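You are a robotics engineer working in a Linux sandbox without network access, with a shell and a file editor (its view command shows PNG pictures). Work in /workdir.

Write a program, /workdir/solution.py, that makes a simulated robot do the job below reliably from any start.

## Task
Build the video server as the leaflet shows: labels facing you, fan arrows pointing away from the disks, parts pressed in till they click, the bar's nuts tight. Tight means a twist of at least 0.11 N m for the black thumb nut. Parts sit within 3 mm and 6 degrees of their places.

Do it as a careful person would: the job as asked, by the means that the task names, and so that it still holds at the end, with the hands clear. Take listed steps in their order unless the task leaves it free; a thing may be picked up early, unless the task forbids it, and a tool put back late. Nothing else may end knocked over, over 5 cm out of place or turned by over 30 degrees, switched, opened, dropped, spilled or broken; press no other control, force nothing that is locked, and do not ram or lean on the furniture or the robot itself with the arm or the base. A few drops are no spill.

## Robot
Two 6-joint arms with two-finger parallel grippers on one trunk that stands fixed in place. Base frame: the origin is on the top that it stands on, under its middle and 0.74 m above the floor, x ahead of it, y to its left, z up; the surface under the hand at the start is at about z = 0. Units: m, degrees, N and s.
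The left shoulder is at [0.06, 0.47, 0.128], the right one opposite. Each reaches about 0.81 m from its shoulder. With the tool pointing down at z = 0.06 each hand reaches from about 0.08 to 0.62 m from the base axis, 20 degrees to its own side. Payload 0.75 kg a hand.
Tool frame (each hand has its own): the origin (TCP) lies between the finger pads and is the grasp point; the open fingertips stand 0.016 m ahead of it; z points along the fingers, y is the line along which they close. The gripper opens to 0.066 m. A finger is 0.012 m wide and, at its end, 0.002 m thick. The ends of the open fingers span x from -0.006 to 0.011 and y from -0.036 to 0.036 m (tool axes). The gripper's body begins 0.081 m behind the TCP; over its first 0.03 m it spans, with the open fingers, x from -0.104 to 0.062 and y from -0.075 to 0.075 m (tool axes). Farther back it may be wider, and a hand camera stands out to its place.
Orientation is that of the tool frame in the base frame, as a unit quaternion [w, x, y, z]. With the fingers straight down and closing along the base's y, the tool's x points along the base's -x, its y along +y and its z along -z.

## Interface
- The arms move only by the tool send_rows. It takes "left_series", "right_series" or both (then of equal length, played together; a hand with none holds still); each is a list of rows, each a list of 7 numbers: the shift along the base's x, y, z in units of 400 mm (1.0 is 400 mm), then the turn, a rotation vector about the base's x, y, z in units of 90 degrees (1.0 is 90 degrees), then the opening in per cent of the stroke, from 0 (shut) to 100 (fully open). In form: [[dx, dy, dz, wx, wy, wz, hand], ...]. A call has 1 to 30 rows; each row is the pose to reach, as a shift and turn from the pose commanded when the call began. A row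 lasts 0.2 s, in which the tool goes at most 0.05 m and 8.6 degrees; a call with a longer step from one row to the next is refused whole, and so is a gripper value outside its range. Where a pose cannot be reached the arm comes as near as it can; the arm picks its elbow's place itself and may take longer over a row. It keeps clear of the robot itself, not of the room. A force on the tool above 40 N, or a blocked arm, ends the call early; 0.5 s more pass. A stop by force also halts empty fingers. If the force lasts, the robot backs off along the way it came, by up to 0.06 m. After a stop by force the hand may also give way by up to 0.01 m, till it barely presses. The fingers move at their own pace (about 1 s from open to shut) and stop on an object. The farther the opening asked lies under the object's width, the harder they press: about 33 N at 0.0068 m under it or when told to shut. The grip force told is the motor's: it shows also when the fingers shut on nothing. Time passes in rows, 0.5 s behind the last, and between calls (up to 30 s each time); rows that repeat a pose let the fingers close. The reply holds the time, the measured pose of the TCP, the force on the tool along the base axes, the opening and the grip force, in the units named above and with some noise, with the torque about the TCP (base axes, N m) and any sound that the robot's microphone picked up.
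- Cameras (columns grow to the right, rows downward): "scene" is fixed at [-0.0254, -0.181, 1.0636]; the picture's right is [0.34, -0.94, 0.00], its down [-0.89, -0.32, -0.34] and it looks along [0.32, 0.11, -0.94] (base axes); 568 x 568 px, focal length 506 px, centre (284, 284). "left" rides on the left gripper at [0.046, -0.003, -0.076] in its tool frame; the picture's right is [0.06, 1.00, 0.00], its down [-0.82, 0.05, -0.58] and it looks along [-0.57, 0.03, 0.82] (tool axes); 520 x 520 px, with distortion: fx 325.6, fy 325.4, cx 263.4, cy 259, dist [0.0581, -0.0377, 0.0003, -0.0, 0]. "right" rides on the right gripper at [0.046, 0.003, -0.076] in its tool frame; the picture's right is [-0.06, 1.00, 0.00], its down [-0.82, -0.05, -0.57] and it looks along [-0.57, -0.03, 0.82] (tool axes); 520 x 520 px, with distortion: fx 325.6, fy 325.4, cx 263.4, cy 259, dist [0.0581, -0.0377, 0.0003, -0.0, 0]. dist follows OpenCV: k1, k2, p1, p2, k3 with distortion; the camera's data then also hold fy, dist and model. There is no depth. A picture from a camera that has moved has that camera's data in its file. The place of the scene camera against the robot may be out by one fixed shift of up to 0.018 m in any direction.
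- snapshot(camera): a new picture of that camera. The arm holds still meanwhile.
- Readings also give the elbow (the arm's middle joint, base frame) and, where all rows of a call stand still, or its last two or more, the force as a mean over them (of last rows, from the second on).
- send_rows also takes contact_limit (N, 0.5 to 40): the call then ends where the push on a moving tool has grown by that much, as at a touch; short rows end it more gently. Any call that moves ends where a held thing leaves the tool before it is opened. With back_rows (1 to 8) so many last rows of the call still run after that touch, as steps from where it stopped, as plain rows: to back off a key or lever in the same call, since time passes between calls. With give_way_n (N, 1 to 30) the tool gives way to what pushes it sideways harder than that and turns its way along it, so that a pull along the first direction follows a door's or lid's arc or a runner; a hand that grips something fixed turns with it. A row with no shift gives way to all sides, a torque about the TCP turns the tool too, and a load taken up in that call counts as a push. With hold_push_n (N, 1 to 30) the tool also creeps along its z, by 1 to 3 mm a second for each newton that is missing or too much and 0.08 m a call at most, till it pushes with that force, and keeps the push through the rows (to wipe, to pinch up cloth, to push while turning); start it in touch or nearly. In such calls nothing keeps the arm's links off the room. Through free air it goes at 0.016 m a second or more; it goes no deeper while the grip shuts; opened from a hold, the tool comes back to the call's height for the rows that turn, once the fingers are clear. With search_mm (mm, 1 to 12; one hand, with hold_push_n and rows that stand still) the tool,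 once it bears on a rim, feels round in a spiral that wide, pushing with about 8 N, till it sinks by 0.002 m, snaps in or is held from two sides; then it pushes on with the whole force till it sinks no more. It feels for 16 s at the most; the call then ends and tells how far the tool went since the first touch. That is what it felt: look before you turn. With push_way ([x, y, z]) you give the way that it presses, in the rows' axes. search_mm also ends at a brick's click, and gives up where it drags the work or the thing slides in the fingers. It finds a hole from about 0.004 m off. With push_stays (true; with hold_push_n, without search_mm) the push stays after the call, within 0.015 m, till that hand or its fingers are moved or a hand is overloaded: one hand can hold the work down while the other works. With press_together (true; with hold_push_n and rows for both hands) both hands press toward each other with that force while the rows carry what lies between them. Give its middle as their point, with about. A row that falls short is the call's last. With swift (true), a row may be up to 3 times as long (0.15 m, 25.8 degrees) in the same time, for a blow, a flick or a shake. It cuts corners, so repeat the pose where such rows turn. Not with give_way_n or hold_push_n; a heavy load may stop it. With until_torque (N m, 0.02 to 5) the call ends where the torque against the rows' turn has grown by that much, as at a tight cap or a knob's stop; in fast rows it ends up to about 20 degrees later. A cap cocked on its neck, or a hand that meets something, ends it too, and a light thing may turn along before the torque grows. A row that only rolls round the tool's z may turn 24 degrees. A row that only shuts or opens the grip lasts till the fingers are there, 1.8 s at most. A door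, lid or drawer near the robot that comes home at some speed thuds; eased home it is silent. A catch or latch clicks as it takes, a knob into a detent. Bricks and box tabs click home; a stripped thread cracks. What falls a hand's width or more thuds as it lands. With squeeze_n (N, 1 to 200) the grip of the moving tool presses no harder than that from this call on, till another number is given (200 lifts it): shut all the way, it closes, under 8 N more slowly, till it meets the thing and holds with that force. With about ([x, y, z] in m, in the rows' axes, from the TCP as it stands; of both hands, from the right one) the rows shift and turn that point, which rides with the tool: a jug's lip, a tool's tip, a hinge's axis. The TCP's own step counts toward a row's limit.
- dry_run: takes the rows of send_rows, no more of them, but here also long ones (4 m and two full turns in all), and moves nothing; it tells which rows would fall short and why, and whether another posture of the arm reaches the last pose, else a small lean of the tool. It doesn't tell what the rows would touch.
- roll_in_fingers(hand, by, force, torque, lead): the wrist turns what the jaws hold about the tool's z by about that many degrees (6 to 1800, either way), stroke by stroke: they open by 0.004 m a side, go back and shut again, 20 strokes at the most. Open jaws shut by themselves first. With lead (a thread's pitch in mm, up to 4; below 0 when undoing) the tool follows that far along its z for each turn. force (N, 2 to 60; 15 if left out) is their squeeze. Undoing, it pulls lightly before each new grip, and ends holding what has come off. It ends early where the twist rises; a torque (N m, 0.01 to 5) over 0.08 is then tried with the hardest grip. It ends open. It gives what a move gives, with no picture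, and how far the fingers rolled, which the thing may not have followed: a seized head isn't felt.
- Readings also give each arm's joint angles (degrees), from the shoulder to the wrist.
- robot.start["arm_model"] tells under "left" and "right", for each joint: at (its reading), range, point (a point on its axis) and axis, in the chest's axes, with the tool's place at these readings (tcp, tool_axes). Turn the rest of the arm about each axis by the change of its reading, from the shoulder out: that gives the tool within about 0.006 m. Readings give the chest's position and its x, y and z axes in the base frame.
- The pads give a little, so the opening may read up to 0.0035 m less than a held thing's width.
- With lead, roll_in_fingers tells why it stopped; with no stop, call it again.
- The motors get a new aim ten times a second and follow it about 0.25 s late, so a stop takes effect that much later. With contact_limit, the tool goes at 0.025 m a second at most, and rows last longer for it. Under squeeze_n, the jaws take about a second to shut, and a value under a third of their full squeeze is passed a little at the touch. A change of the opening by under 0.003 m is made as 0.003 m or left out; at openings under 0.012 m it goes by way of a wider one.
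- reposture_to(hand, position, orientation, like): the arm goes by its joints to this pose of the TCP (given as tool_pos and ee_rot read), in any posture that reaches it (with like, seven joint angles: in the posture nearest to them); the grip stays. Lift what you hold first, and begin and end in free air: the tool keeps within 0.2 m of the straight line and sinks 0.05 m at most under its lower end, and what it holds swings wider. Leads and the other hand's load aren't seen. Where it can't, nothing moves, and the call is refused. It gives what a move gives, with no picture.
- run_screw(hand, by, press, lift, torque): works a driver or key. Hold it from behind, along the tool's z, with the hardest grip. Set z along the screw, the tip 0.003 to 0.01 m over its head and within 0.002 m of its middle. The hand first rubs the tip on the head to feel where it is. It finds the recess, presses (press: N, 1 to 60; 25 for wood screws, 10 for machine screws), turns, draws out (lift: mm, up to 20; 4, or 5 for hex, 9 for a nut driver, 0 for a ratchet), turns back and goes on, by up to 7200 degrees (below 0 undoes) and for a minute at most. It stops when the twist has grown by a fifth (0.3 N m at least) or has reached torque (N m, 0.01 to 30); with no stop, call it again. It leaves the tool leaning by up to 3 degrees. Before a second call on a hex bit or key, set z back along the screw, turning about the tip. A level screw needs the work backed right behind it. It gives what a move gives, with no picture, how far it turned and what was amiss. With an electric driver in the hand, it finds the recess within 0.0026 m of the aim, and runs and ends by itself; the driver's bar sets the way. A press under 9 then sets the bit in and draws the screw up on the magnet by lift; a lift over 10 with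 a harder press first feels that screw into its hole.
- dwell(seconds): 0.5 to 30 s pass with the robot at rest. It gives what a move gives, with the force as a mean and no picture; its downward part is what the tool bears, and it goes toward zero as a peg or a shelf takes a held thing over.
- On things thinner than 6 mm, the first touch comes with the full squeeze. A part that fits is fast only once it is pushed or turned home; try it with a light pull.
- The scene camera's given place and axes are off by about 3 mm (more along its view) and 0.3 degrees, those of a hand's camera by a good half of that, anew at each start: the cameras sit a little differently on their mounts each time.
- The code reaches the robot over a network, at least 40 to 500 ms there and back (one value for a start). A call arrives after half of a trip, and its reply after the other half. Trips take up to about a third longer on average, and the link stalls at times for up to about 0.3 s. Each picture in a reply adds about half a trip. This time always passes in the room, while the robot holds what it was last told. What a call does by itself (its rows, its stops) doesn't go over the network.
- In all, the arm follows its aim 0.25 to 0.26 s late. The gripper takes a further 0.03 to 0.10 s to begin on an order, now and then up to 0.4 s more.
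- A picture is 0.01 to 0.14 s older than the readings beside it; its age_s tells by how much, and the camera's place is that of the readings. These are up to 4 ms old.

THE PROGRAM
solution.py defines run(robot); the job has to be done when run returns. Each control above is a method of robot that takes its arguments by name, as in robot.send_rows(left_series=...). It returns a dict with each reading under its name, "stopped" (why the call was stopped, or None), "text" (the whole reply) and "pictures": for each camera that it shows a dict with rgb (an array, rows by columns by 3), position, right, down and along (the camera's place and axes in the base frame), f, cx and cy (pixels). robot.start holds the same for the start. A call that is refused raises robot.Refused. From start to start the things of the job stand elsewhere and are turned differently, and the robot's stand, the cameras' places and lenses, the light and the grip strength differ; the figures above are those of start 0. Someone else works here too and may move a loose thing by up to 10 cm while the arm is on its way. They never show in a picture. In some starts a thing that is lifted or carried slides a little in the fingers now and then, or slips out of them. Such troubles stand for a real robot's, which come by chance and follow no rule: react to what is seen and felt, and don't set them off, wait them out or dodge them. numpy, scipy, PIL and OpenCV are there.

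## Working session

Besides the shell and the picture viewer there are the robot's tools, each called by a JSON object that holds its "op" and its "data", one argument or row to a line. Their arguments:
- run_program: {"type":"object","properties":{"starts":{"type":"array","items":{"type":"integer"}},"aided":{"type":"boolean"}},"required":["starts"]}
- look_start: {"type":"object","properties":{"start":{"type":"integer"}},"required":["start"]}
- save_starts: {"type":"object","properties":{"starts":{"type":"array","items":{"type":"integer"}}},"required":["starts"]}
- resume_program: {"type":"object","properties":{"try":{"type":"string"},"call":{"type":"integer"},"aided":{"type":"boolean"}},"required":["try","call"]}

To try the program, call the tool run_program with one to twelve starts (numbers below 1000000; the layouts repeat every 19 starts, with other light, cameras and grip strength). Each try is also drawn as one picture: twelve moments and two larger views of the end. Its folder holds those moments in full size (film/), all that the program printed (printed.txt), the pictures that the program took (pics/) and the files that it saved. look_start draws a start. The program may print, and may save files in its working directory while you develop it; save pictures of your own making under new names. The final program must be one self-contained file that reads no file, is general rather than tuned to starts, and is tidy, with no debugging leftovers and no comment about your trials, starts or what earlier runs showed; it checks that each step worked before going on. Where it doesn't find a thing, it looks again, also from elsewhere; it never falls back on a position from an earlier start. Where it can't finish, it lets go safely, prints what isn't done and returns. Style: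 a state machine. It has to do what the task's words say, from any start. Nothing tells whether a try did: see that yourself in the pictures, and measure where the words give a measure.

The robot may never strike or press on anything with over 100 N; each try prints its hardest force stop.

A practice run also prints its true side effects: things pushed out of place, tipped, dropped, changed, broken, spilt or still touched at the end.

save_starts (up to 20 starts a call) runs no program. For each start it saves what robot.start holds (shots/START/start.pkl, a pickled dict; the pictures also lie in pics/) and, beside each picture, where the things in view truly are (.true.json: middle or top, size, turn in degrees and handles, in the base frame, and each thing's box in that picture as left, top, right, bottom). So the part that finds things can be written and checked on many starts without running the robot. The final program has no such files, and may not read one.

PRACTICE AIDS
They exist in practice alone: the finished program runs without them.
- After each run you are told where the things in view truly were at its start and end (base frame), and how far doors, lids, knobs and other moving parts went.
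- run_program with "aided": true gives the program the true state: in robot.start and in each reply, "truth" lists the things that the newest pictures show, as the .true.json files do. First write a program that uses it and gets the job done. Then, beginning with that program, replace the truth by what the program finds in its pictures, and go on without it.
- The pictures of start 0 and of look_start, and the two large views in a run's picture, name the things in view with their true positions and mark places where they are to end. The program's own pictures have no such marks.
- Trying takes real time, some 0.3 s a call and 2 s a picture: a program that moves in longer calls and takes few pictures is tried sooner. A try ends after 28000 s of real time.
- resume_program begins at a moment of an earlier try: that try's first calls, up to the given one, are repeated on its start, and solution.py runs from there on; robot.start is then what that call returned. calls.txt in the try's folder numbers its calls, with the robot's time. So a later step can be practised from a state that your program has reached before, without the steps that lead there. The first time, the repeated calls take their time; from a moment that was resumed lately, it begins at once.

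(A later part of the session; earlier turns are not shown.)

View /workdir/v/a.png

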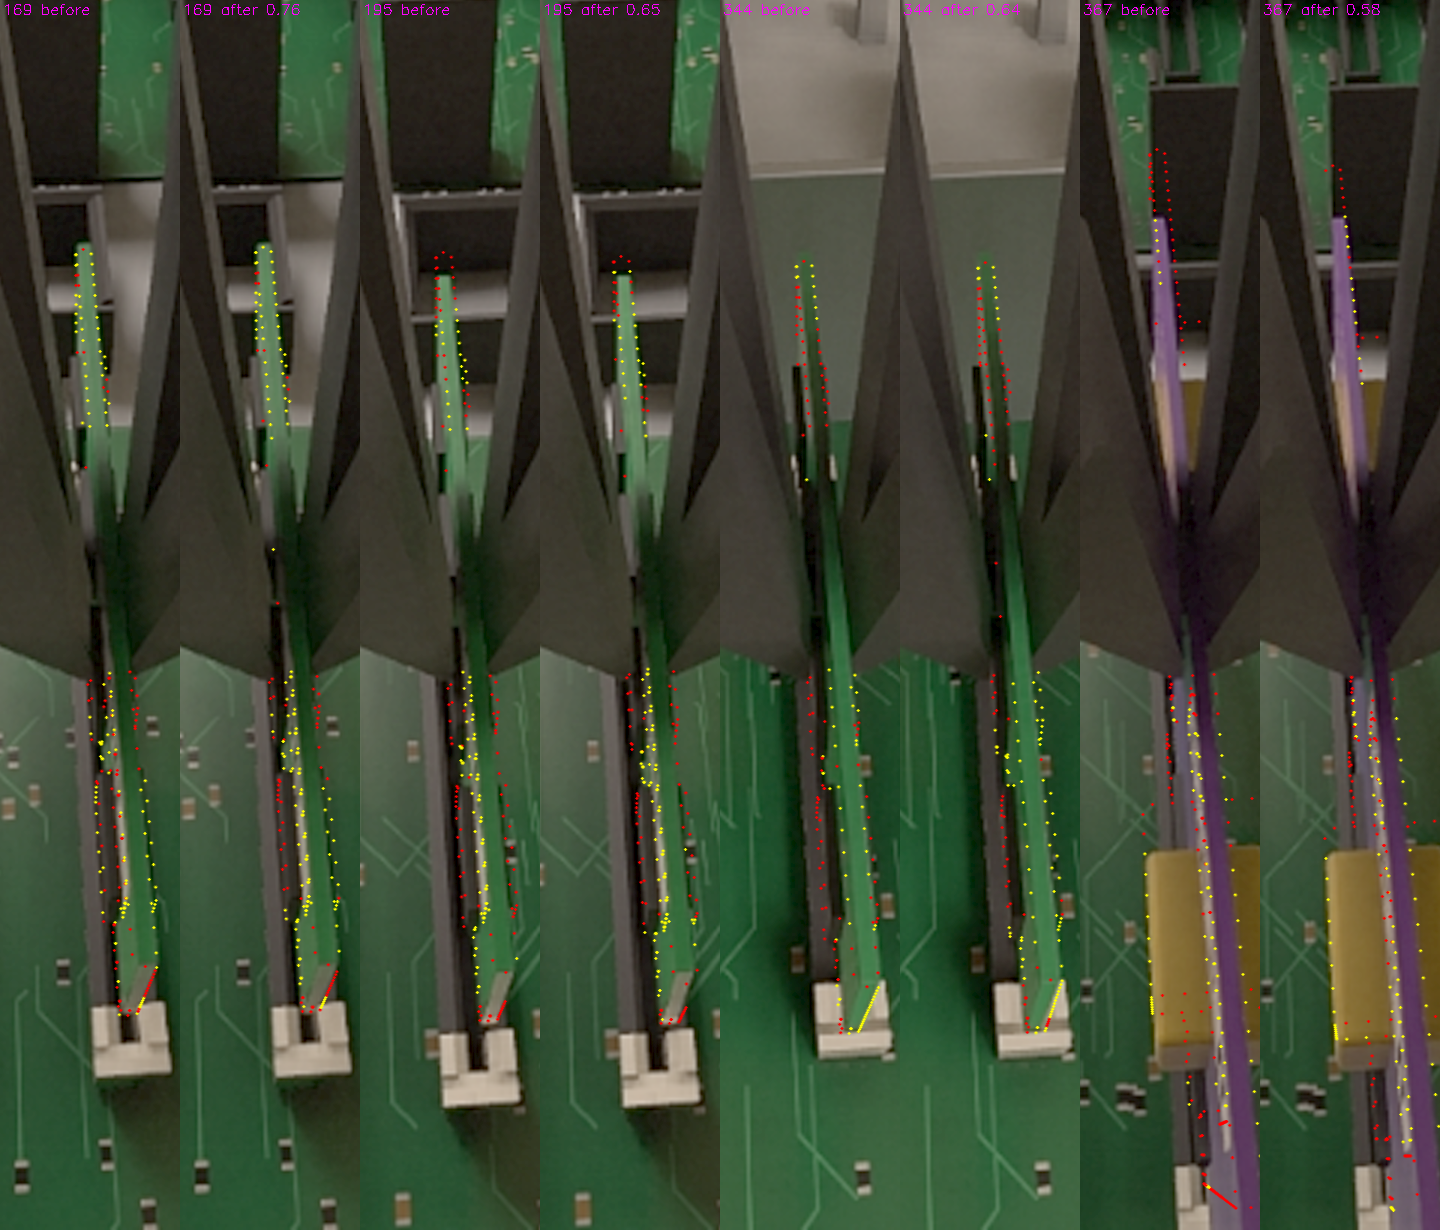

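```bash
cd /workdir; ls; ls src; wc -l src/*.py; cat dev/build.py
```

```text
dev
mont.py
pics
runs
shots
solution.py
src
start0
v
a_math.py
b_solids.py
c_models.py
d_vision.py
e_kinematics.py
f_relief.py
g_arm.py
h_kinds.py
i_finding.py
j_planning.py
k_job.py
    94 src/a_math.py
    95 src/b_solids.py
   191 src/c_models.py
   260 src/d_vision.py
   119 src/e_kinematics.py
    98 src/f_relief.py
   482 src/g_arm.py
   189 src/h_kinds.py
   356 src/i_finding.py
   140 src/j_planning.py
   399 src/k_job.py
  2423 total
"""Joins src/*.py into one file."""
import glob,sys
DOC='''"""Builds the video server in the order of its leaflet.

The hand cameras find the kit and its parts by fitting models of them to the edges in
their pictures. The same fits calibrate the arms against the kit as the work goes on.
For each step a planner picks an arm and a grip, if need be with a stop to take the part
anew. The state machine at the end carries the steps out, and checks each of them.
"""

'''
text=DOC+'\n\n\n'.join(open(f).read().strip('\n') for f in sorted(glob.glob('/workdir/src/*.py')))+'\n'
open(sys.argv[1] if len(sys.argv)>1 else '/workdir/dev/final.py','w').write(text)
```

```bash
cd /workdir; cat src/k_job.py
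```

```text
# ----------------------------------------------------------------------------
# The job, as a state machine
# ----------------------------------------------------------------------------

SURVEY = {"right": ((130, -120), (130, 30), (-200, -30), (-200, -250), (-60, -290), (-50, -420), (120, -420),
                    (260, -330), (90, -260)),
          "left": ((130, 120), (260, 280), (130, 330), (20, 290), (-110, 330), (-200, 200))}

# Where a part that bears on a rim is tried next: along the pads, in which it may have slid, and across them.
PROBES = 1.1 * np.array(sorted(((along, across) for along in range(-4, 5) for across in (0, -1, 1)
                                if abs(along) < 3 or not across), key=lambda probe: norm(probe * np.array([1, 1.2]))))


class Job:
    """Each state is a method that returns the next state. Trouble leads to recover."""

    PATIENCE = 9

    def __init__(self, robot):
        self.robot, self.world = robot, World()
        self.arms = [Arm(robot, side, self.world) for side in SURVEY]
        self.finder, self.steps = Finder(self.world), list(STEPS)
        self.arm, self.part, self.transfer, self.place = self.arms[0], None, None, None
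        self.unsurveyed, self.survey_views = list(self.arms), []
        self.setbacks, self.plans, self.looks = 0, 0, []
        self.unwound, self.strokes, self.firm = None, 0, 0

    def run(self):
        state = self.survey
        while state:
            try:
                state = state()
            except (Trouble, self.robot.Refused) as trouble:
                print(f"Trouble in {state.__name__}: {trouble}")
                self.setbacks += 1
                state = self.recover if self.setbacks <= self.PATIENCE else self.give_up

    # Helpers

    def use(self, arm):
        """Makes an arm the working one, with the other out of its way."""
        if arm is not self.arm or not self.survey_views:
            self.arm = self.arms[arm is self.arms[0]]
            self.arm.park()
        self.arm = arm
        return arm

    def nearest_arms(self, point):
        return sorted(self.arms, key=lambda arm: norm(apply(arm.calibration.base, arm.chain.shoulder) - point)
                      - 70 * (arm is self.arm))

    def look_at(self, point, distance, arms=None, carrier=None, **wishes):
        """A picture of a point, by the nearest arm that can take it."""
        for arm in arms or self.nearest_arms(point):
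            for farther in (0, 40, 90):
                posture = arm.vantage(np.array(point, float), distance + farther, **wishes)
                if posture is not None:
                    self.use(arm).travel(posture)
                    return arm.look(carrier)

    def seat(self):
        """The seat of the step at hand. A nut is put on aslant where the arm is at full stretch."""
        kind, seat = self.steps[0]
        seat = self.world.chassis.pose @ seat
        if kind is THUMB_NUT:
            arm = self.nearest_arms(seat[:3, 3])[0]
            way = (seat[:3, 3] - apply(arm.calibration.base, arm.chain.shoulder)) * [1, 1, 0]
            seat = placed(turn(np.interp(norm(way), (520, 560), (0, 10)) * np.cross(unit(way), Z)) @ seat, seat[:3, 3])
        return seat

    def tool_at(self, height):
        """The hand's pose with its load this high over the target."""
        return shift(z=height) @ self.target() @ inv(self.part.in_hand)

    def target(self):
        return self.holder().pose @ self.place if self.holder() else self.place

    def holder(self):
        return {"seat": self.world.chassis, "rack": self.world.tray}.get(self.transfer.role)

    def height(self):
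        """How high the load is over the target."""
        return (self.arm.pose @ self.part.in_hand)[2, 3] - self.target()[2, 3]

    def descend(self, heights, allowance):
        """Lowers the load step by step. Returns whether it has kept up."""
        for height in heights:
            self.arm.slide(self.tool_at(height), free=False)
            if self.height() > height + allowance:
                return False
        return True

    def probe_rim(self, entry):
        """Lowers the load gently into deep guides. While it bears on their rim, it is tried a little aside."""
        arm, part, in_hand = self.arm, self.part, self.part.in_hand
        across = unit(arm.pose[:3, 1] * [1, 1, 0])
        for probe in PROBES @ [np.cross(across, Z), across] @ arm.pose[:3, :3]:
            part.in_hand = shift(*probe) @ in_hand
            arm.settle_at(self.tool_at(entry + 2.5))
            if self.descend(entry - np.array([1.5, 3.7, 6]), 1.8 + 0.6 * part.failures):
                return True
            arm.slide(self.tool_at(entry + 5), free=False)
        part.in_hand = in_hand
        return False

    def feel_rim(self, entry, end):
        """Sets the load in a shallow seat. Unless it is clearly in, the robot feels for the way."""
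        arm = self.arm
        arm.settle_at(self.tool_at(entry + 2.5))
        if self.descend([end - 2], 3.2) or arm.clicked:
            return True
        found = "sank" in arm.push(8, search_mm=4) or arm.clicked
        if found:
            self.part.in_hand = inv(arm.pose) @ shift(z=self.height()) @ self.target()
        return found

    def nut_grip(self):
        """The hand's pose round a nut on its stud, wound back for a stroke. A firm nut is taken off centre."""
        twist, aside = (-30, 2.5) if self.firm else (-WIND, 0.5)
        return placed(self.unwound @ rz(twist), self.seat()[:3, 3] + 5.2 * Z) @ shift(-aside, 0, -10), twist

    def lose_load(self):
        self.part.pose = self.arm.pose @ self.part.in_hand
        self.arm.let_go()
        self.finder.forget(self.part)

    def look_at_load(self):
        """Checks the load and its target. Returns whether the plan still holds."""
        arm, part, before = self.arm, self.part, self.part.in_hand
        arm.find_load(arm.look(self.holder()), part.failures % 3 == 2)
        if arm.dropped() or (arm.held_width < 2 and part.share < 0.25):
            self.lose_load()
            raise Trouble(f"the {part.kind.name} is not in the hand")
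        gap, angle = gap_between(before, part.in_hand)
        return gap < 4 and angle < 6 and self.transfer.role in self.first_stops()

    def first_stops(self):
        """Where the part may go next. It is put down to be taken anew if it keeps
        failing, or if its marks have not been made out."""
        part = self.part
        if self.arm.load and part.kind.ups and part.failures % 3 == 2:
            return ["spot"]
        return ["spot", "rack"] + ["seat"] * (len(part.likely_poses()) == 1)

    # States that find things

    def survey(self):
        """Each arm finds the kit and looks over its side of the table."""
        while self.unsurveyed:
            arm = self.use(self.unsurveyed[0])
            views = [arm.find_kit(), *(self.look_at((x, y, 10), 290, [arm]) for x, y in SURVEY[arm.side])]
            views = [view for view in views if view]
            arm.find_fingers(views)
            for view in views:
                view.riders = arm.riders()
                arm.register(view)
            self.survey_views += views
            self.unsurveyed.pop(0)
        find_leaflet(self.world, self.survey_views)
        self.world.unsurveyed = []
        self.finder.search(self.survey_views)
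        return self.choose

    def choose(self):
        """Takes up the next step, once everything has been found."""
        if not self.steps:
            return self.finish
        kind, seat = self.steps[0][0], self.seat()
        parts = self.world.loose(kind)
        if self.finder.missing() and self.finder.fruitless < (8 if parts else 84):
            return self.search
        if not parts:
            print(f"The {kind.name} was not found.")
            return self.give_up
        if self.part not in parts:
            self.part = min(parts, key=lambda part: (part.carrier is not self.world.chassis, part.failures,
                                                     norm(part.pose[:3, 3] - seat[:3, 3])))
            self.plans, self.looks = 0, []
        doubtful = len(self.part.likely_poses()) > 1 or (self.part.failures and not self.looks)
        if doubtful and len(self.looks) < 3:
            return self.examine
        return self.return_to_nut if kind is THUMB_NUT and self.part.carrier else self.plan

    def search(self):
        point, distance = self.finder.next_place(self.arms)
        view = self.look_at(point + 10 * Z, distance)
        self.finder.search([view] if view else [])
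        return self.choose

    def examine(self):
        """Looks at the part from close by, from a side on which its marks may be."""
        part = self.part
        faces = np.array([pose[:3, :3] @ mark.outward() for pose in part.likely_poses()
                          for mark in part.shape.marks[:1]]).reshape(-1, 3)
        earlier = np.reshape(self.looks, (-1, 3))
        view = self.look_at(part.pose[:3, 3] + 8 * Z, 170, None, part.carrier, slants=(15, 30, 45, 60), dislike=lambda ways: (
            200 * (ways @ earlier.T > 0.9).sum(1) - 350 * np.clip(-ways @ faces.T - 0.3, 0, 0.4).sum(1)))
        if not view:
            raise Trouble(f"there is no place from which to see the {part.kind.name}")
        self.looks.append(unit(part.pose[:3, 3] - view.pose[:3, 3]))
        self.finder.revisit(view, part)
        return self.choose

    def plan(self):
        self.plans += 1
        if self.plans > 12:
            raise Trouble(f"the {self.part.kind.name} keeps needing a new plan")
        self.transfer = Planner(self.world, self.arms, self.part, self.seat(), self.first_stops()).first_transfer()
        if not self.transfer:
            raise Trouble(f"no grip takes the {self.part.kind.name} to its seat")
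        self.place = inv(self.holder().pose) @ self.transfer.target if self.holder() else self.transfer.target
        self.part.pose = self.transfer.start
        if self.arm.load:
            self.part.in_hand = inv(self.transfer.grip)
        return self.carry if self.arm.load else self.approach

    # States that move a part

    def approach(self):
        """Comes over the part and fits it again, as it may have been moved."""
        part, arm = self.part, self.use(self.transfer.arm)
        before, doubts = part.pose, len(part.likely_poses())
        hover = arm.over(part.pose @ self.transfer.grip, 50)
        if arm.would_see(hover, part.pose[:3, 3]):
            arm.travel(hover)
            view = arm.look(part.carrier)
        else:
            view = self.look_at(part.pose[:3, 3], 150, [arm], part.carrier, near=hover)
        if view:
            self.finder.revisit(view, part)
        gap, angle = gap_between(before, part.pose)
        if part not in self.world.parts or gap > 3 or angle > 6 or len(part.likely_poses()) != doubts:
            return self.choose
        if np.abs(arm.q - hover).max() > 3:
            arm.travel(hover)
        return self.grasp

    def grasp(self):
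        """Takes the part. One that stands straight in its seat is not lifted at first, but pressed again."""
        part, arm, width = self.part, self.arm, self.transfer.width
        tool, seated = part.pose @ self.transfer.grip, part.carrier is self.holder() is self.world.chassis
        arm.clicked = False
        arm.grip(self.transfer.openings[0])
        arm.settle_at(tool, 0.7)
        if gap_between(tool, arm.pose)[0] > 3:
            raise Trouble(f"the fingers did not get round the {part.kind.name}")
        arm.grip(0)
        if not width - 4.5 < arm.width < width + 1.5:
            arm.grip(self.transfer.openings[0])
            raise Trouble(f"the fingers shut to {arm.width:.0f} mm on the {part.kind.name}")
        arm.take(part, self.transfer.grip)
        straight = part.pose[2, 2] > np.cos(rad(2)) and self.height() < part.kind.fitting.end + 2
        return self.press if seated and straight and part.kind.fitting.force and part.failures % 2 else self.carry

    def carry(self):
        """Takes the part to just over its target, and sees how it lies in the hand."""
        arm = self.arm
        goal = self.tool_at(12 + (self.part.kind.fitting.entry if self.holder() else 0))
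        over = arm.over(goal, 0)
        arm.travel(over, [arm.way_up(20)], [(arm.line(arm.pose_at(over), goal), 90)])
        if not self.look_at_load():
            return self.plan
        return self.insert if self.holder() else self.set_down

    def set_down(self):
        self.arm.slide(self.tool_at(-1), free=False)
        return self.release

    def insert(self):
        """Takes the part past the rim of its place and down until it rests, which has to be at the right height."""
        arm, part, (entry, end, force, _) = self.arm, self.part, self.part.kind.fitting
        if self.transfer.role == "rack":
            end = force = 0
        arm.clicked, deep = False, entry - end > 8
        if not (self.probe_rim(entry) if deep else self.feel_rim(entry, end)):
            raise Trouble(f"the {part.kind.name} does not go in")
        if deep:
            self.descend(np.linspace(entry - 6, end - 1.5, 2 + int((entry - end - 4.5) / 10))[1:], 5)
        if not arm.clicked and self.height() > end + 2.3 + 0.7 * part.failures:
            raise Trouble(f"the {part.kind.name} sticks")
        return self.screw if part.kind is THUMB_NUT else self.press if force else self.release

    def press(self):
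        """Presses on the part, and once more harder if it does not click."""
        arm, force = self.arm, self.part.kind.fitting.force
        if not arm.clicked:
            arm.press(min(force, 26))
        if not arm.clicked:
            arm.push(min(force + 6, 30), 1.0)
        return self.release

    def screw(self):
        """One stroke on the nut. It is tight once three strokes in a row meet the torque."""
        arm, part, before = self.arm, self.part, self.arm.twist
        if arm.load:
            self.unwound, self.strokes, self.firm = arm.pose @ rz(-before), 0, 0
        met = arm.roll(WIND - before, *((0.2, 8) if self.firm else (0.16, 23.9)))
        self.firm = self.firm + 1 if met and arm.twist - before < 30 else int(met)
        self.strokes += 1
        if arm.load:
            arm.let_go()
            part.pose, part.carrier = self.world.chassis.pose @ self.steps[0][1], self.world.chassis
        if self.firm == 3:
            return self.release
        if self.strokes == 16:
            raise Trouble("the nut does not get tight")
        arm.grip(30)
        arm.slide(shift(z=8) @ arm.pose, free=False)
        arm.roll(self.nut_grip()[1] - arm.twist, 5)
        return self.regrip

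    def return_to_nut(self):
        """A nut that is on its stud is never lifted again."""
        arm, self.strokes, self.firm = self.use(self.transfer.arm), 0, 0
        arm.travel(arm.over(self.nut_grip()[0], 20))
        arm.grip(30)
        return self.regrip

    def regrip(self):
        arm = self.arm
        arm.look(self.world.chassis)
        arm.settle_at(self.nut_grip()[0], 1.0)
        arm.grip(0)
        if not 15 < arm.width < 24:
            raise Trouble("the fingers missed the nut")
        arm.relax(2)
        return self.screw

    def release(self):
        arm, part = self.arm, self.part
        arm.relax()
        arm.grip(self.transfer.openings[1])
        if arm.load:
            arm.let_go()
            part.pose, part.carrier, self.looks = self.target(), self.holder(), []
        arm.rise(40)
        return self.check if self.transfer.role == "seat" else self.choose

    def check(self):
        """A part counts as built in if it has clicked, or else if it is seen in its seat."""
        arm, part, kind = self.arm, self.part, self.part.kind
        arm.grip(STROKE)
        view, seat = arm.look(self.world.chassis), part.pose
        if kind.fitting.force and not arm.clicked:
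            raise Trouble(f"the {kind.name} has not clicked")
        if not kind.fitting.force:
            fit = align([view], [part], seat[:3, 3], spread(0.6, 0.6, 2, 2, 2, 1))
            gap, angle = gap_between(seat, part.pose)
            if fit.share < 0.35 or gap > 2.8 or angle > 5:
                raise Trouble(f"the {kind.name} is not in its seat")
        part.built, self.setbacks = True, 0
        self.steps.pop(0)
        print(f"The {kind.name} is in.")
        return self.choose

    # States that end things

    def recover(self):
        """Gets the hand into free air, and finds out whether it still holds its load."""
        arm = self.arm
        if self.part:
            self.part.mishaps.append((arm, arm.pose))
        arm.relax()
        if arm.dropped():
            self.lose_load()
        if not arm.load and not arm.opening:
            arm.grip(arm.width + 10)
        arm.rise(15)
        if self.unsurveyed:
            return self.survey
        if arm.load:
            self.plans = 0
            self.look_at_load()
            return self.plan
        self.part = None
        return self.choose

    def give_up(self):
        """Puts down what is held, and says what is left."""
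        for kind, _ in self.steps:
            print(f"Not done: the {kind.name}.")
        with contextlib.suppress(Trouble, self.robot.Refused):
            self.arm.relax()
            for _ in range(3 if self.arm.load else 0):
                self.arm.push(3)
            self.arm.grip(self.arm.width + 10)
            if self.arm.load:
                self.arm.let_go()
            self.arm.rise(40)
            self.finish()

    def finish(self):
        self.arm.park()


def run(robot):
    Job(robot).run()
```

```bash
cd /workdir; cat src/g_arm.py
```

```text
# ----------------------------------------------------------------------------
# An arm: moving it to where it is meant to be, and looking with its camera
# ----------------------------------------------------------------------------

class Trouble(Exception):
    """A step did not go as planned."""


def camera_pose(picture):
    pose = shift(*1000 * np.array(picture["position"]))
    pose[:3, :3] = Rotation.from_matrix(np.c_[picture["right"], picture["down"], picture["along"]]).as_matrix()
    return pose


class Encoder:
    """Turns a picture's camera pose, which is finer and newer than the last reading, into a
    reading. The two differ by a mount on the tool and by a shift in the base frame."""

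    def __init__(self):
        self.rows, self.values, self.turns = [np.c_[np.zeros((3, 3)), 0.15 * np.eye(3)]], [np.zeros(3)], []

    def tool(self, reading, camera):
        self.rows.append(np.c_[reading[:3, :3], np.eye(3)])
        self.values.append(camera[:3, 3] - reading[:3, 3])
        self.turns.append(reading[:3, :3].T @ camera[:3, :3])
        places = np.linalg.lstsq(np.vstack(self.rows), np.concatenate(self.values), rcond=None)[0]
        self.mount = shift(*places[:3])
        self.mount[:3, :3] = Rotation.from_matrix(self.turns).mean().as_matrix()
        return shift(*-places[3:]) @ camera @ inv(self.mount)


class Lag:
    """How far each joint stays behind its aim: a sag, and a friction band on the side of its
    last motion. Both grow with the arm's weight on the joint, and are learnt from the readings."""

    TYPICAL = np.array([[0, 0, 0.12, 0], [0, -1.5, 0.17, 0.8], [0, -1.35, 0.15, 0.62],
                        [0, -4.5, 0.1, 2], [0, -4.5, 0.15, 2], [0, -5, 0.14, 2]])
    ROW_SCATTER, EXACT_SCATTER = np.array([0.14, 0.16, 0.23, 0.19, 0.22, 0.23]), np.full(6, 0.06)
    GIVE = np.array([0.18, 0.18, 0.157, 0.62, 0.62, 0.62])
    PRESLIDE = 0.07

    def __init__(self, chain):
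        self.chain, self.values = chain, self.TYPICAL.copy()
        self.covariance = np.array([spread(0.1, 0.01 + 0.22 * abs(sag), 0.04, 0.01 + 0.2 * band)
                                    for _, sag, _, band in self.TYPICAL])
        self.side, self.moved, self.weight = np.zeros(6), np.zeros(6), 0.0

    def terms(self, q, side):
        """What the values are multiplied by."""
        pose, points, axes = self.chain.links(q)
        elbow, wrist, hand = (np.cross(point - points, axes)[:, 2] / 1000
                              for point in (points[2], points[3], apply(pose, (-10, 0, -100))))
        lever = hand + 0.3 * wrist + 0.5 * elbow * (np.arange(6) < 2)
        return np.c_[np.ones(6), lever, side, side * np.abs(lever)]

    def give(self, q, weight):
        """How much farther the aim has to lie for a weight between the fingers."""
        pose, points, axes = self.chain.links(q)
        return -self.GIVE * weight * np.cross(pose[:3, 3] - points, axes)[:, 2] / 1000

    def aim(self, q, side=np.zeros(6)):
        return q + self.give(q, self.weight) + (self.terms(q, side) * self.values).sum(1)

    def aims(self, q, path):
        aims, steps = [], np.diff([q, *path], axis=0)
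        for step, goal in zip(steps, path):
            self.side = np.clip(self.side + step / self.PRESLIDE, -1, 1)
            aims.append(self.aim(goal, self.side))
        self.moved = np.abs(steps).sum(0)
        self.covariance[:, 0, 0] += min(0.015 + 0.002 * norm(self.moved), 0.09) ** 2
        return np.array(aims)

    def learn(self, q, aim, scatter):
        terms, misses = self.terms(q, self.side), aim - self.aim(q, self.side)
        for j in np.flatnonzero((np.abs(self.side) == 1) & (self.moved > 2 * scatter) & (np.abs(misses) < 1)):
            covariance = self.covariance[j]
            gain = covariance @ terms[j] / (terms[j] @ covariance @ terms[j] + scatter[j] ** 2)
            self.values[j] += gain * misses[j]
            covariance -= np.outer(gain, terms[j] @ covariance)


class Arm:
    """All poses are true ones of the tool, in the kit's frame."""

    HOME = np.array([10.0, -25.0, 105.0, 0.0, 100.0, 0.0])
    EFFORT = np.array([1, 1, 1, 0.7, 0.7, 0.5])
    SWEET_SPOT = 17

    def __init__(self, robot, side, world):
        self.robot, self.side, self.world, self.chain = robot, side, world, Chain(side)
        self.lag, self.opening, self.load, self.clicked = Lag(self.chain), STROKE, None, False
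        self.read(robot.start)
        self.encoder = Encoder()
        self.encoder.tool(self.reading, camera_pose(robot.start["pictures"][side]))
        self.mount, self.patch = self.encoder.mount, np.eye(4)
        self.calibration = Calibration(self.chain, world.stand.pose, self.mount)
        self.aim, self.held_width = None, 0.0

    # Readings and kinematics

    def read(self, reply):
        w, x, y, z = reply[self.side + "_ee_rot"]
        self.reading = shift(*1000 * np.array(reply[self.side + "_tool_pos"]))
        self.reading[:3, :3] = Rotation.from_quat([x, y, z, w]).as_matrix()
        q = self.chain.joints(self.reading)
        self.q = q if np.isfinite(q).all() else np.delete(reply[self.side + "_joint angles"], 2)
        self.width = 1000 * reply[self.side + "_width"]
        self.reply = self.listen(reply)

    def listen(self, reply):
        self.clicked |= any(word in reply.get("heard", "") for word in ("snap", "click"))
        return reply

    def pose_at(self, q):
        return self.patch @ self.calibration.camera(q) @ inv(self.mount)

    @property
    def pose(self):
        return self.pose_at(self.q)

    @property
    def twist(self):
        return self.q[5] * self.chain.sign

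    def joints(self, poses):
        return self.calibration.joints(inv(self.patch) @ poses @ self.mount)

    def slack(self, q):
        """How many degrees these postures are from the arm's limits; below 0 if beyond."""
        ends = np.minimum(q - self.chain.LOW, self.chain.HIGH - q).min(-1) - 2.5
        folded = 106 + 0.3 * np.maximum(150 - np.abs(q[..., 5]), 0) - q[..., 4]
        return np.nan_to_num(np.min([ends, folded, q[..., 2] - self.chain.CRANK - 9], 0), nan=-99)

    # Motion

    def sync(self, aim):
        """Sets the commanded pose outright. For a short way, this is more exact than rows."""
        pose = self.chain.tool(aim)
        x, y, z, w = Rotation.from_matrix(pose[:3, :3]).as_quat().tolist()
        self.read(self.robot.reposture_to(hand=self.side, position=(pose[:3, 3] / 1000).tolist(),
                                          orientation=[w, x, y, z], like=np.insert(aim, 2, 0).tolist()))
        self.aim = None if self.reply["stopped"] else aim
        return self.reply["stopped"]

    def play(self, aims, **options):
        """Sends joint aims as rows. Returns why they were stopped, if they were."""
        if self.aim is None and self.sync(self.lag.aim(self.q)):
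            return self.reply["stopped"]
        smooth = [self.aim]
        for aim in aims:
            gap, angle = gap_between(self.chain.tool(smooth[-1]), self.chain.tool(aim))
            smooth += list(np.linspace(smooth[-1], aim, 2 + int(max(gap / 49, angle / 8.4)))[1:])
        for first in range(1, len(smooth), 30):
            origin, chunk = self.chain.tool(self.aim), smooth[first:first + 30]
            rows = [[*(step_between(origin, self.chain.tool(aim)) / np.repeat([400, 90], 3)).tolist(),
                     float(np.clip(100 * self.opening / STROKE, 0, 100))] for aim in chunk]
            self.read(self.robot.send_rows(**{self.side + "_series": rows}, **options))
            self.aim = chunk[-1]
            if self.reply["stopped"] or "short" in self.reply["text"]:
                self.aim = None
                return self.reply["stopped"] or "fell short"

    def paced(self, path, speed):
        """Rows along a fine path of postures, starting and ending gently."""
        poses = self.chain.tool(path)
        gaps = norm(np.diff(poses[:, :3, 3], axis=0), axis=1) / (0.2 * speed)
        angles = deg(norm(np.diff(poses[:, :3, :3], axis=0), axis=(1, 2))) / 2 ** 0.5 / min(7.6, 1 + speed / 12)
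        length = np.r_[0, np.cumsum(np.maximum(gaps, angles) + 1e-9)]
        rows = 1
        while True:
            pace = np.minimum(np.minimum(np.arange(1, rows + 1), np.arange(rows, 0, -1)) * 0.4 + (speed < 70), 1)
            if pace.sum() >= length[-1]:
                marks = np.cumsum(pace) / pace.sum() * length[-1]
                return [np.array([np.interp(mark, length, joint) for joint in path.T]) for mark in marks]
            rows += 1

    def line(self, start, goal):
        """Postures along the straight way between two poses."""
        step = step_between(start, goal)
        path = self.joints(np.array([nudged(start, step * t) for t in np.linspace(0, 1, 12)]))
        if not np.isfinite(path).all():
            raise Trouble("the way is out of reach")
        return path

    def follow(self, legs, free=True, settle=2):
        """Runs legs of (path, speed). Free motion teaches the lag and must not be stopped."""
        rows = [row for path, speed in legs for row in self.paced(path, speed)]
        stopped = self.play(self.lag.aims(self.q, rows + rows[-1:] * settle))
        if stopped and free:
            raise Trouble("the arm was stopped: " + stopped)
        if free:
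            self.lag.learn(self.q, self.aim, Lag.ROW_SCATTER)

    def slide(self, goal, free=True):
        """Goes straight to a pose in short, exact moves. Joints that turn round first take up their friction."""
        start, step = self.pose, step_between(self.pose, goal)
        length = norm(step[:3]) + 2 * norm(step[3:])
        shares = list(np.linspace(0, 1, 2 + int(length / 30))[1:])
        if length > 3 and ((self.line(start, goal)[-1] - self.q) * self.lag.side < -0.15)[1:3].any():
            shares.insert(0, 1.5 / length)
        for share in shares:
            stopped = self.sync(*self.lag.aims(self.q, self.line(start, nudged(start, share * step))[-1:]))
            if stopped:
                raise Trouble("the arm was stopped: " + stopped)
            if free:
                self.lag.learn(self.q, self.aim, Lag.EXACT_SCATTER)

    def settle_at(self, goal, tolerance=0.5):
        """Comes down to a pose, again if it lands too far beside it."""
        for attempt in range(4):
            if attempt:
                self.slide(shift(z=2.5) @ goal)
            self.slide(goal)
            if norm(step_between(goal, self.pose)[:3] * [1, 1, 0.6]) < tolerance * (1 + 0.3 * attempt):
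                break

    def press(self, force):
        """Leans straight down, by aiming each joint as far beyond as it will give."""
        give = self.lag.give(self.q, -force)
        side = np.where(np.abs(give) > 0.3, np.sign(give), self.lag.side)
        shares = [*np.linspace(0, 1, 3 + int(force / 5)), 1, 1]
        self.play([self.lag.aim(self.q, side) + share * give for share in shares])

    def push(self, force, seconds=0.6, **options):
        """Lets the robot press straight down, with the rows standing still. Returns why it stopped, if it did."""
        rows = [[0.0] * 6 + [100 * self.opening / STROKE]] * round(seconds / 0.2)
        way = (self.reading @ inv(self.pose))[:3, :3] @ -Z
        self.read(self.robot.send_rows(**{self.side + "_series": rows}, hold_push_n=force,
                                       push_way=way.tolist(), **options))
        self.aim = None
        return self.reply["stopped"] or ""

    def relax(self, force=0):
        """Takes all force off what the hand touches, or all but this much downward."""
        aim = self.lag.aim(self.q) + self.lag.give(self.q, -force)
        if self.aim is None:
            self.sync(aim)
        else:
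            self.play(np.linspace(self.aim, aim, 3)[1:])

    def grip(self, opening):
        self.opening = min(opening, STROKE)
        return self.play([self.lag.aim(self.q) if self.aim is None else self.aim])

    def roll(self, angle, torque, pace=23.9):
        """Turns the hand about its own axis until the torque is met. Returns whether it was."""
        if self.aim is None:
            self.relax()
        axis = self.chain.tool(self.aim)[:3, 2]
        turns = [0, *np.linspace(0, angle, 1 + int(np.ceil(abs(angle) / pace)))[1:], angle]
        rows = [[0.0, 0.0, 0.0, *(axis * t / 90).tolist(), 100 * self.opening / STROKE] for t in turns]
        self.read(self.robot.send_rows(**{self.side + "_series": rows}, until_torque=torque))
        self.aim = self.aim + np.eye(6)[5] * self.chain.sign * angle
        if self.reply["stopped"] or "short" in self.reply["text"]:
            self.aim = None
        return "torque" in (self.reply["stopped"] or "")

    # The load

    def take(self, part, grip):
        """Notes a part as held. The pads centre and align it; the rest is as the hand came down."""
        miss = inv(part.pose @ grip) @ self.pose
        part.in_hand = inv(grip @ shift(miss[0, 3], 0, miss[2, 3]) @ ry(turn_of(miss)[1]))
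        part.carrier, self.load, self.lag.weight, self.held_width = None, part, part.kind.weight, self.width

    def let_go(self):
        self.load.in_hand, self.load, self.lag.weight = None, None, 0.0

    def dropped(self):
        return self.load and self.width < min(self.held_width - 1.5, 0.6 * self.held_width)

    def find_load(self, view, suspect):
        """Fits the load to a view, as it was taken. A bulky or suspect one is also tried as it may have slid."""
        part, axes, results = self.load, np.kron(np.eye(2), self.pose[:3, :3]), []
        priors = [(spread(0.8, 0.4, 0.8, 1, 1.5, 1), 0), (spread(4, 0.5, 4, 2, 10, 2), 0.12)]
        for prior, handicap in priors[:1 + (suspect or part.kind.bulky)]:
            part.pose = self.pose @ part.in_hand
            fit = align([view], [part], apply(self.pose, TIP - 6 * Z), axes @ prior @ axes.T)
            results.append((fit.share - handicap, part.pose))
        part.share, part.pose = max(results, key=lambda result: result[0])
        read_marks(part, view)
        part.in_hand = inv(self.pose) @ part.pose

    # Finding a way

    def clear(self, q, relief, ease=TRAVEL):
        """Whether the arm, with its load or with open fingers, is clear of everything in these postures."""
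        poses = self.pose_at(q)
        free = relief.admits(poses, self.width if self.load else STROKE, ease)
        if self.load:
            free &= relief.above(poses @ self.load.in_hand, self.load.kind.skin,
                                 relief.MAPS[ease, 0], 0.8 * relief.HEADROOM[ease, 0]) > 0
        _, joints, _ = self.chain.links(q + self.calibration.offsets)
        forearm = apply(self.calibration.base, np.linspace(joints[:, 2], joints[:, 3], 8))
        heights = relief.height(forearm[..., 0], forearm[..., 1], 5)
        return free & (forearm[..., 2] - 45 > heights).all(0)

    def raised(self, q):
        """Postures above this one: straight up, and swung up at the shoulder."""
        straight = self.joints(np.array([shift(z=height) @ self.pose_at(q) for height in (35, 80)]))
        swung = np.clip(q + np.outer((5, 12, 20, 30), [0, -1, 0, 0, 1, 0]), self.chain.LOW + 3, self.chain.HIGH - 3)
        return [*straight[self.slack(straight) > -1], *swung]

    def route(self, start, goal):
        """The quickest legs between two postures, by way of others. Less room means less speed."""
        relief = self.world.relief(self.load)
        others = (start + goal) / 2 + np.random.default_rng(0).normal(size=(120, 6)) * [25, 25, 25, 20, 25, 20]
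        others = others[self.slack(others) > 0]
        nodes = np.array([start, goal, *self.raised(start), *self.raised(goal), *others[self.clear(others, relief)][:30]])
        costs, legs = 12 + norm((nodes[:, None] - nodes) * self.EFFORT, axis=2), {}
        while len(legs) < 200:
            totals, before = dijkstra(costs, indices=0, return_predecessors=True)
            if totals[1] == np.inf:
                break
            hops = [(before[1], 1)]
            while hops[0][0]:
                hops.insert(0, (before[hops[0][0]], hops[0][0]))
            if all(hop in legs for hop in hops):
                return [legs[hop] for hop in hops]
            a, b = next(hop for hop in hops if hop not in legs)
            path = np.linspace(nodes[a], nodes[b], 3 + int(np.abs(nodes[a] - nodes[b]) @ [1, 1, 0.8, 0.4, 0.4, 0.25]))
            for ease, speed, toll in ((TRAVEL, 220, 1), (NEAR, 90, 6), (TIGHT, 45, 20), (None, 0, np.inf)):
                if not ease or self.clear(path[2 * (a == 0):len(path) - (b == 1)], relief, ease).all():
                    costs[a, b], legs[a, b] = toll * costs[a, b], (path, speed)
                    break
        raise Trouble("there is no clear way")

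    def over(self, pose, least):
        """The lowest posture straight above a pose from which the arm can travel."""
        q = self.joints(np.array([shift(z=height) @ pose for height in np.arange(least, 160, 8)]))
        q = q[np.logical_and.accumulate(self.slack(q) > -2)]
        if not len(q):
            raise Trouble("there is no room above")
        relief = self.world.relief(self.load)
        return q[(self.clear(q, relief).astype(int) + self.clear(q, relief, NEAR)).argmax()]

    def way_up(self, least):
        """The leg that takes the hand out from between things."""
        return self.line(self.pose, self.pose_at(self.over(self.pose, least))), 90

    def rise(self, least):
        self.follow([self.way_up(least)], free=False, settle=0)

    def travel(self, goal, before=(), after=()):
        """Goes to a posture through free air, between the given legs."""
        self.opening = self.opening if self.load else STROKE
        start = before[-1][0][-1] if before else self.q
        self.follow([*before, *self.route(start, goal), *after])
        self.patch = np.eye(4)

    def park(self):
        if np.abs(self.q - self.HOME).max() > 5:
            self.travel(self.HOME)

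    # Sight

    def riders(self):
        return [Body(finger_mask(round(self.width)), inv(self.mount))]

    def snap(self):
        picture = self.listen(self.robot.snapshot(camera=self.side))["pictures"][self.side]
        q = self.q = self.chain.joints(self.encoder.tool(self.reading, camera_pose(picture)))
        if self.load:
            self.load.pose = self.pose @ self.load.in_hand
        view = View(picture, self.patch @ self.calibration.camera(q), self.world.bodies(), self.riders())
        view.q = q
        return view

    def register(self, view):
        """Lays a view on the kit's edges. Returns the fit, if it can be trusted."""
        view.pose = expected = self.calibration.camera(view.q)
        fit = align([view], self.world.kit, expected[:3, 3], self.calibration.doubt(view.q), move_views=True)
        if fit.share > 0.35 and fit.count > 25:
            return fit
        view.pose = expected

    def track(self, view, carrier):
        """Follows the chassis or the tray, if it is seen much better somewhere else than where it was."""
        riders = [carrier, *(part for part in self.world.parts if part.carrier is carrier)]
        results, before, usual = [], carrier.pose, np.trace(self.calibration.doubt(view.q)[:2, :2]) ** 0.5
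        for doubt, handicap in ((usual, 0), (2.5, 0.07), (8, 0.15)):
            fit = align([view], riders, self.pose[:3, 3], spread(doubt, doubt, 0.3, 0.03, 0.03, doubt / 2.5))
            results.append((fit.share - handicap, fit, carrier.pose))
            self.world.move(carrier, before)
            if fit.share > 0.7:
                break
        _, fit, pose = max(results, key=lambda result: result[0])
        if fit.share > 0.45 and fit.count > 60 and norm(fit.step[:2]) + abs(fit.step[5]) > 0.8 + 1.5 * usual:
            self.world.move(carrier, pose)

    def look(self, carrier=None):
        """A picture, with its pose corrected by the kit. It also teaches the calibration."""
        self.patch = np.eye(4)
        view = self.snap()
        if carrier:
            self.track(view, carrier)
        fit = self.register(view)
        if fit:
            self.calibration.add(view.q, nudged(view.pose, fit.bias), fit.information)
            self.patch = view.pose @ inv(self.calibration.camera(view.q))
        return view

    def would_see(self, q, point):
        x, y, z = apply(inv(self.calibration.camera(q)), point)
        return abs(x) < 0.5 * z and -0.55 * z < y < 0.3 * z

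    def vantage(self, point, distance, dislike=lambda ways: 0, slants=(0, 15, 30, 45), near=None):
        """A posture from which the camera sees the point, if there is one. Dislike rates the ways of looking."""
        circle = np.arange(0, 360, 22.5)
        slant, azimuth, roll = (a.ravel() for a in np.meshgrid(slants, circle, circle))
        cameras = np.tile(np.eye(4), (len(slant), 1, 1))
        cameras[:, :3, :3] = spin(2, azimuth) @ spin(1, 180 - slant) @ spin(2, roll)
        ways = cameras[:, :3, 2].copy()
        cameras[:, :3, 3] = point - distance * ways
        q = self.calibration.joints(cameras @ rx(-self.SWEET_SPOT))
        cost = norm((q - (self.q if near is None else near)) * self.EFFORT, axis=1) + 0.6 * slant + dislike(ways)
        order = np.flatnonzero((self.slack(q) > 0) & ((slant > 0) | (azimuth == 0)))
        order = order[np.argsort(cost[order])]
        relief, screen = self.world.relief(self.load), self.world.relief(self.load, *self.world.unsurveyed)
        sight = np.outer(np.linspace(0, distance - 25, 80), Z)
        for first in range(0, len(order), 24):
            ids = order[first:first + 24]
            ids = ids[self.clear(q[ids], relief) & (screen.above(cameras[ids], sight) > 0)]
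            if len(ids):
                return q[ids[0]]

    def find_kit(self):
        """The first sighting of the kit, which is told by its two green boards."""
        for k in range(6):
            posture = self.vantage(np.array([10.0, 0, 20]) + 30 * (k % 3) * self.chain.sign * Y, 340,
                                   lambda ways: 90 * norm(ways - rz(25 * (k % 2))[:3, :3] @ [0.4, 0, -0.9], axis=1))
            if posture is not None:
                self.travel(posture)
            view = self.snap()
            for pose in [inv(place) @ view.pose for place in green_places(view)]:
                view.pose = pose
                pivot = view.on_level(view.centre - [0, 100], PCB)
                align([view], self.world.kit, pivot, spread(9, 9, 7, 2.5, 2.5, 2.5), move_views=True, finest=2)
                fit = align([view], self.world.kit, view.pose[:3, 3], spread(3, 3, 3, 0.7, 0.7, 0.7), move_views=True)
                if fit.share > 0.42:
                    self.calibration.add(view.q, view.pose, fit.information)
                    self.world.stand.pose = self.calibration.base
                    return view
        raise Trouble("the kit is not to be seen")

    def find_fingers(self, views):
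        """Corrects the camera's place on the hand by the open fingers in some pictures."""
        fingers = Body(fingertip_shape(self.width), np.eye(4))
        views = [copy.copy(view) for view in views]
        for view in views:
            view.pose, view.scenery, view.riders = self.mount, [BACKDROP], []
        fit = align(views, [fingers], self.mount[:3, 3], spread(1.8, 1.4, 2.2, 0.15, 0.15, 0.15))
        if fit.share > 0.3:
            self.mount = inv(fingers.pose) @ self.mount


def green_places(view):
    """Poses of the kit that lay its boards on the green in a picture, the best first."""
    pitch = 6.0
    xs, ys = np.arange(-330, 330, pitch), np.arange(-420, 420, pitch)
    points = np.stack(np.meshgrid(xs, ys, [PCB], indexing="ij"), -1).reshape(-1, 3)
    colours = view.colours(view.project(points).reshape(len(xs), len(ys), 2), 1.5)
    shown = view.sees(view.scene()[-1:], points).reshape(len(xs), len(ys))
    green = colours[..., 1] > 1.25 * np.maximum(colours[..., 0], colours[..., 2]) + 2
    evidence = (shown * np.where(green, 1, -0.25)).astype(np.float32)
    grid = np.stack(np.meshgrid(np.arange(-162, 163, pitch), np.arange(-240, 241, pitch), indexing="ij"), -1)
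    peaks = []
    for yaw in (-12, -6, 0, 6, 12):
        x, y = np.moveaxis(grid @ rz(yaw)[:2, :2], -1, 0)
        pattern = np.full(x.shape, -0.7, np.float32)
        for (x0, x1), (y0, y1) in (MAINBOARD, BACKPLANE):
            pattern[(x > x0) & (x < x1) & (y > y0) & (y < y1)] = 1
        score = cv2.filter2D(evidence, -1, pattern, borderType=cv2.BORDER_CONSTANT)
        peaks += [(score[i, j] * (1 - abs(yaw) / 200), xs[i], ys[j], yaw)
                  for i, j in np.argwhere((score == cv2.dilate(score, np.ones((15, 15)))) & (score > 0))]
    places = []
    for _, x, y, yaw in sorted(peaks, reverse=True):
        if all(norm(place[:2, 3] - (x, y)) > 40 for place in places):
            places.append(shift(x, y) @ rz(yaw))
    return places[:3]
```

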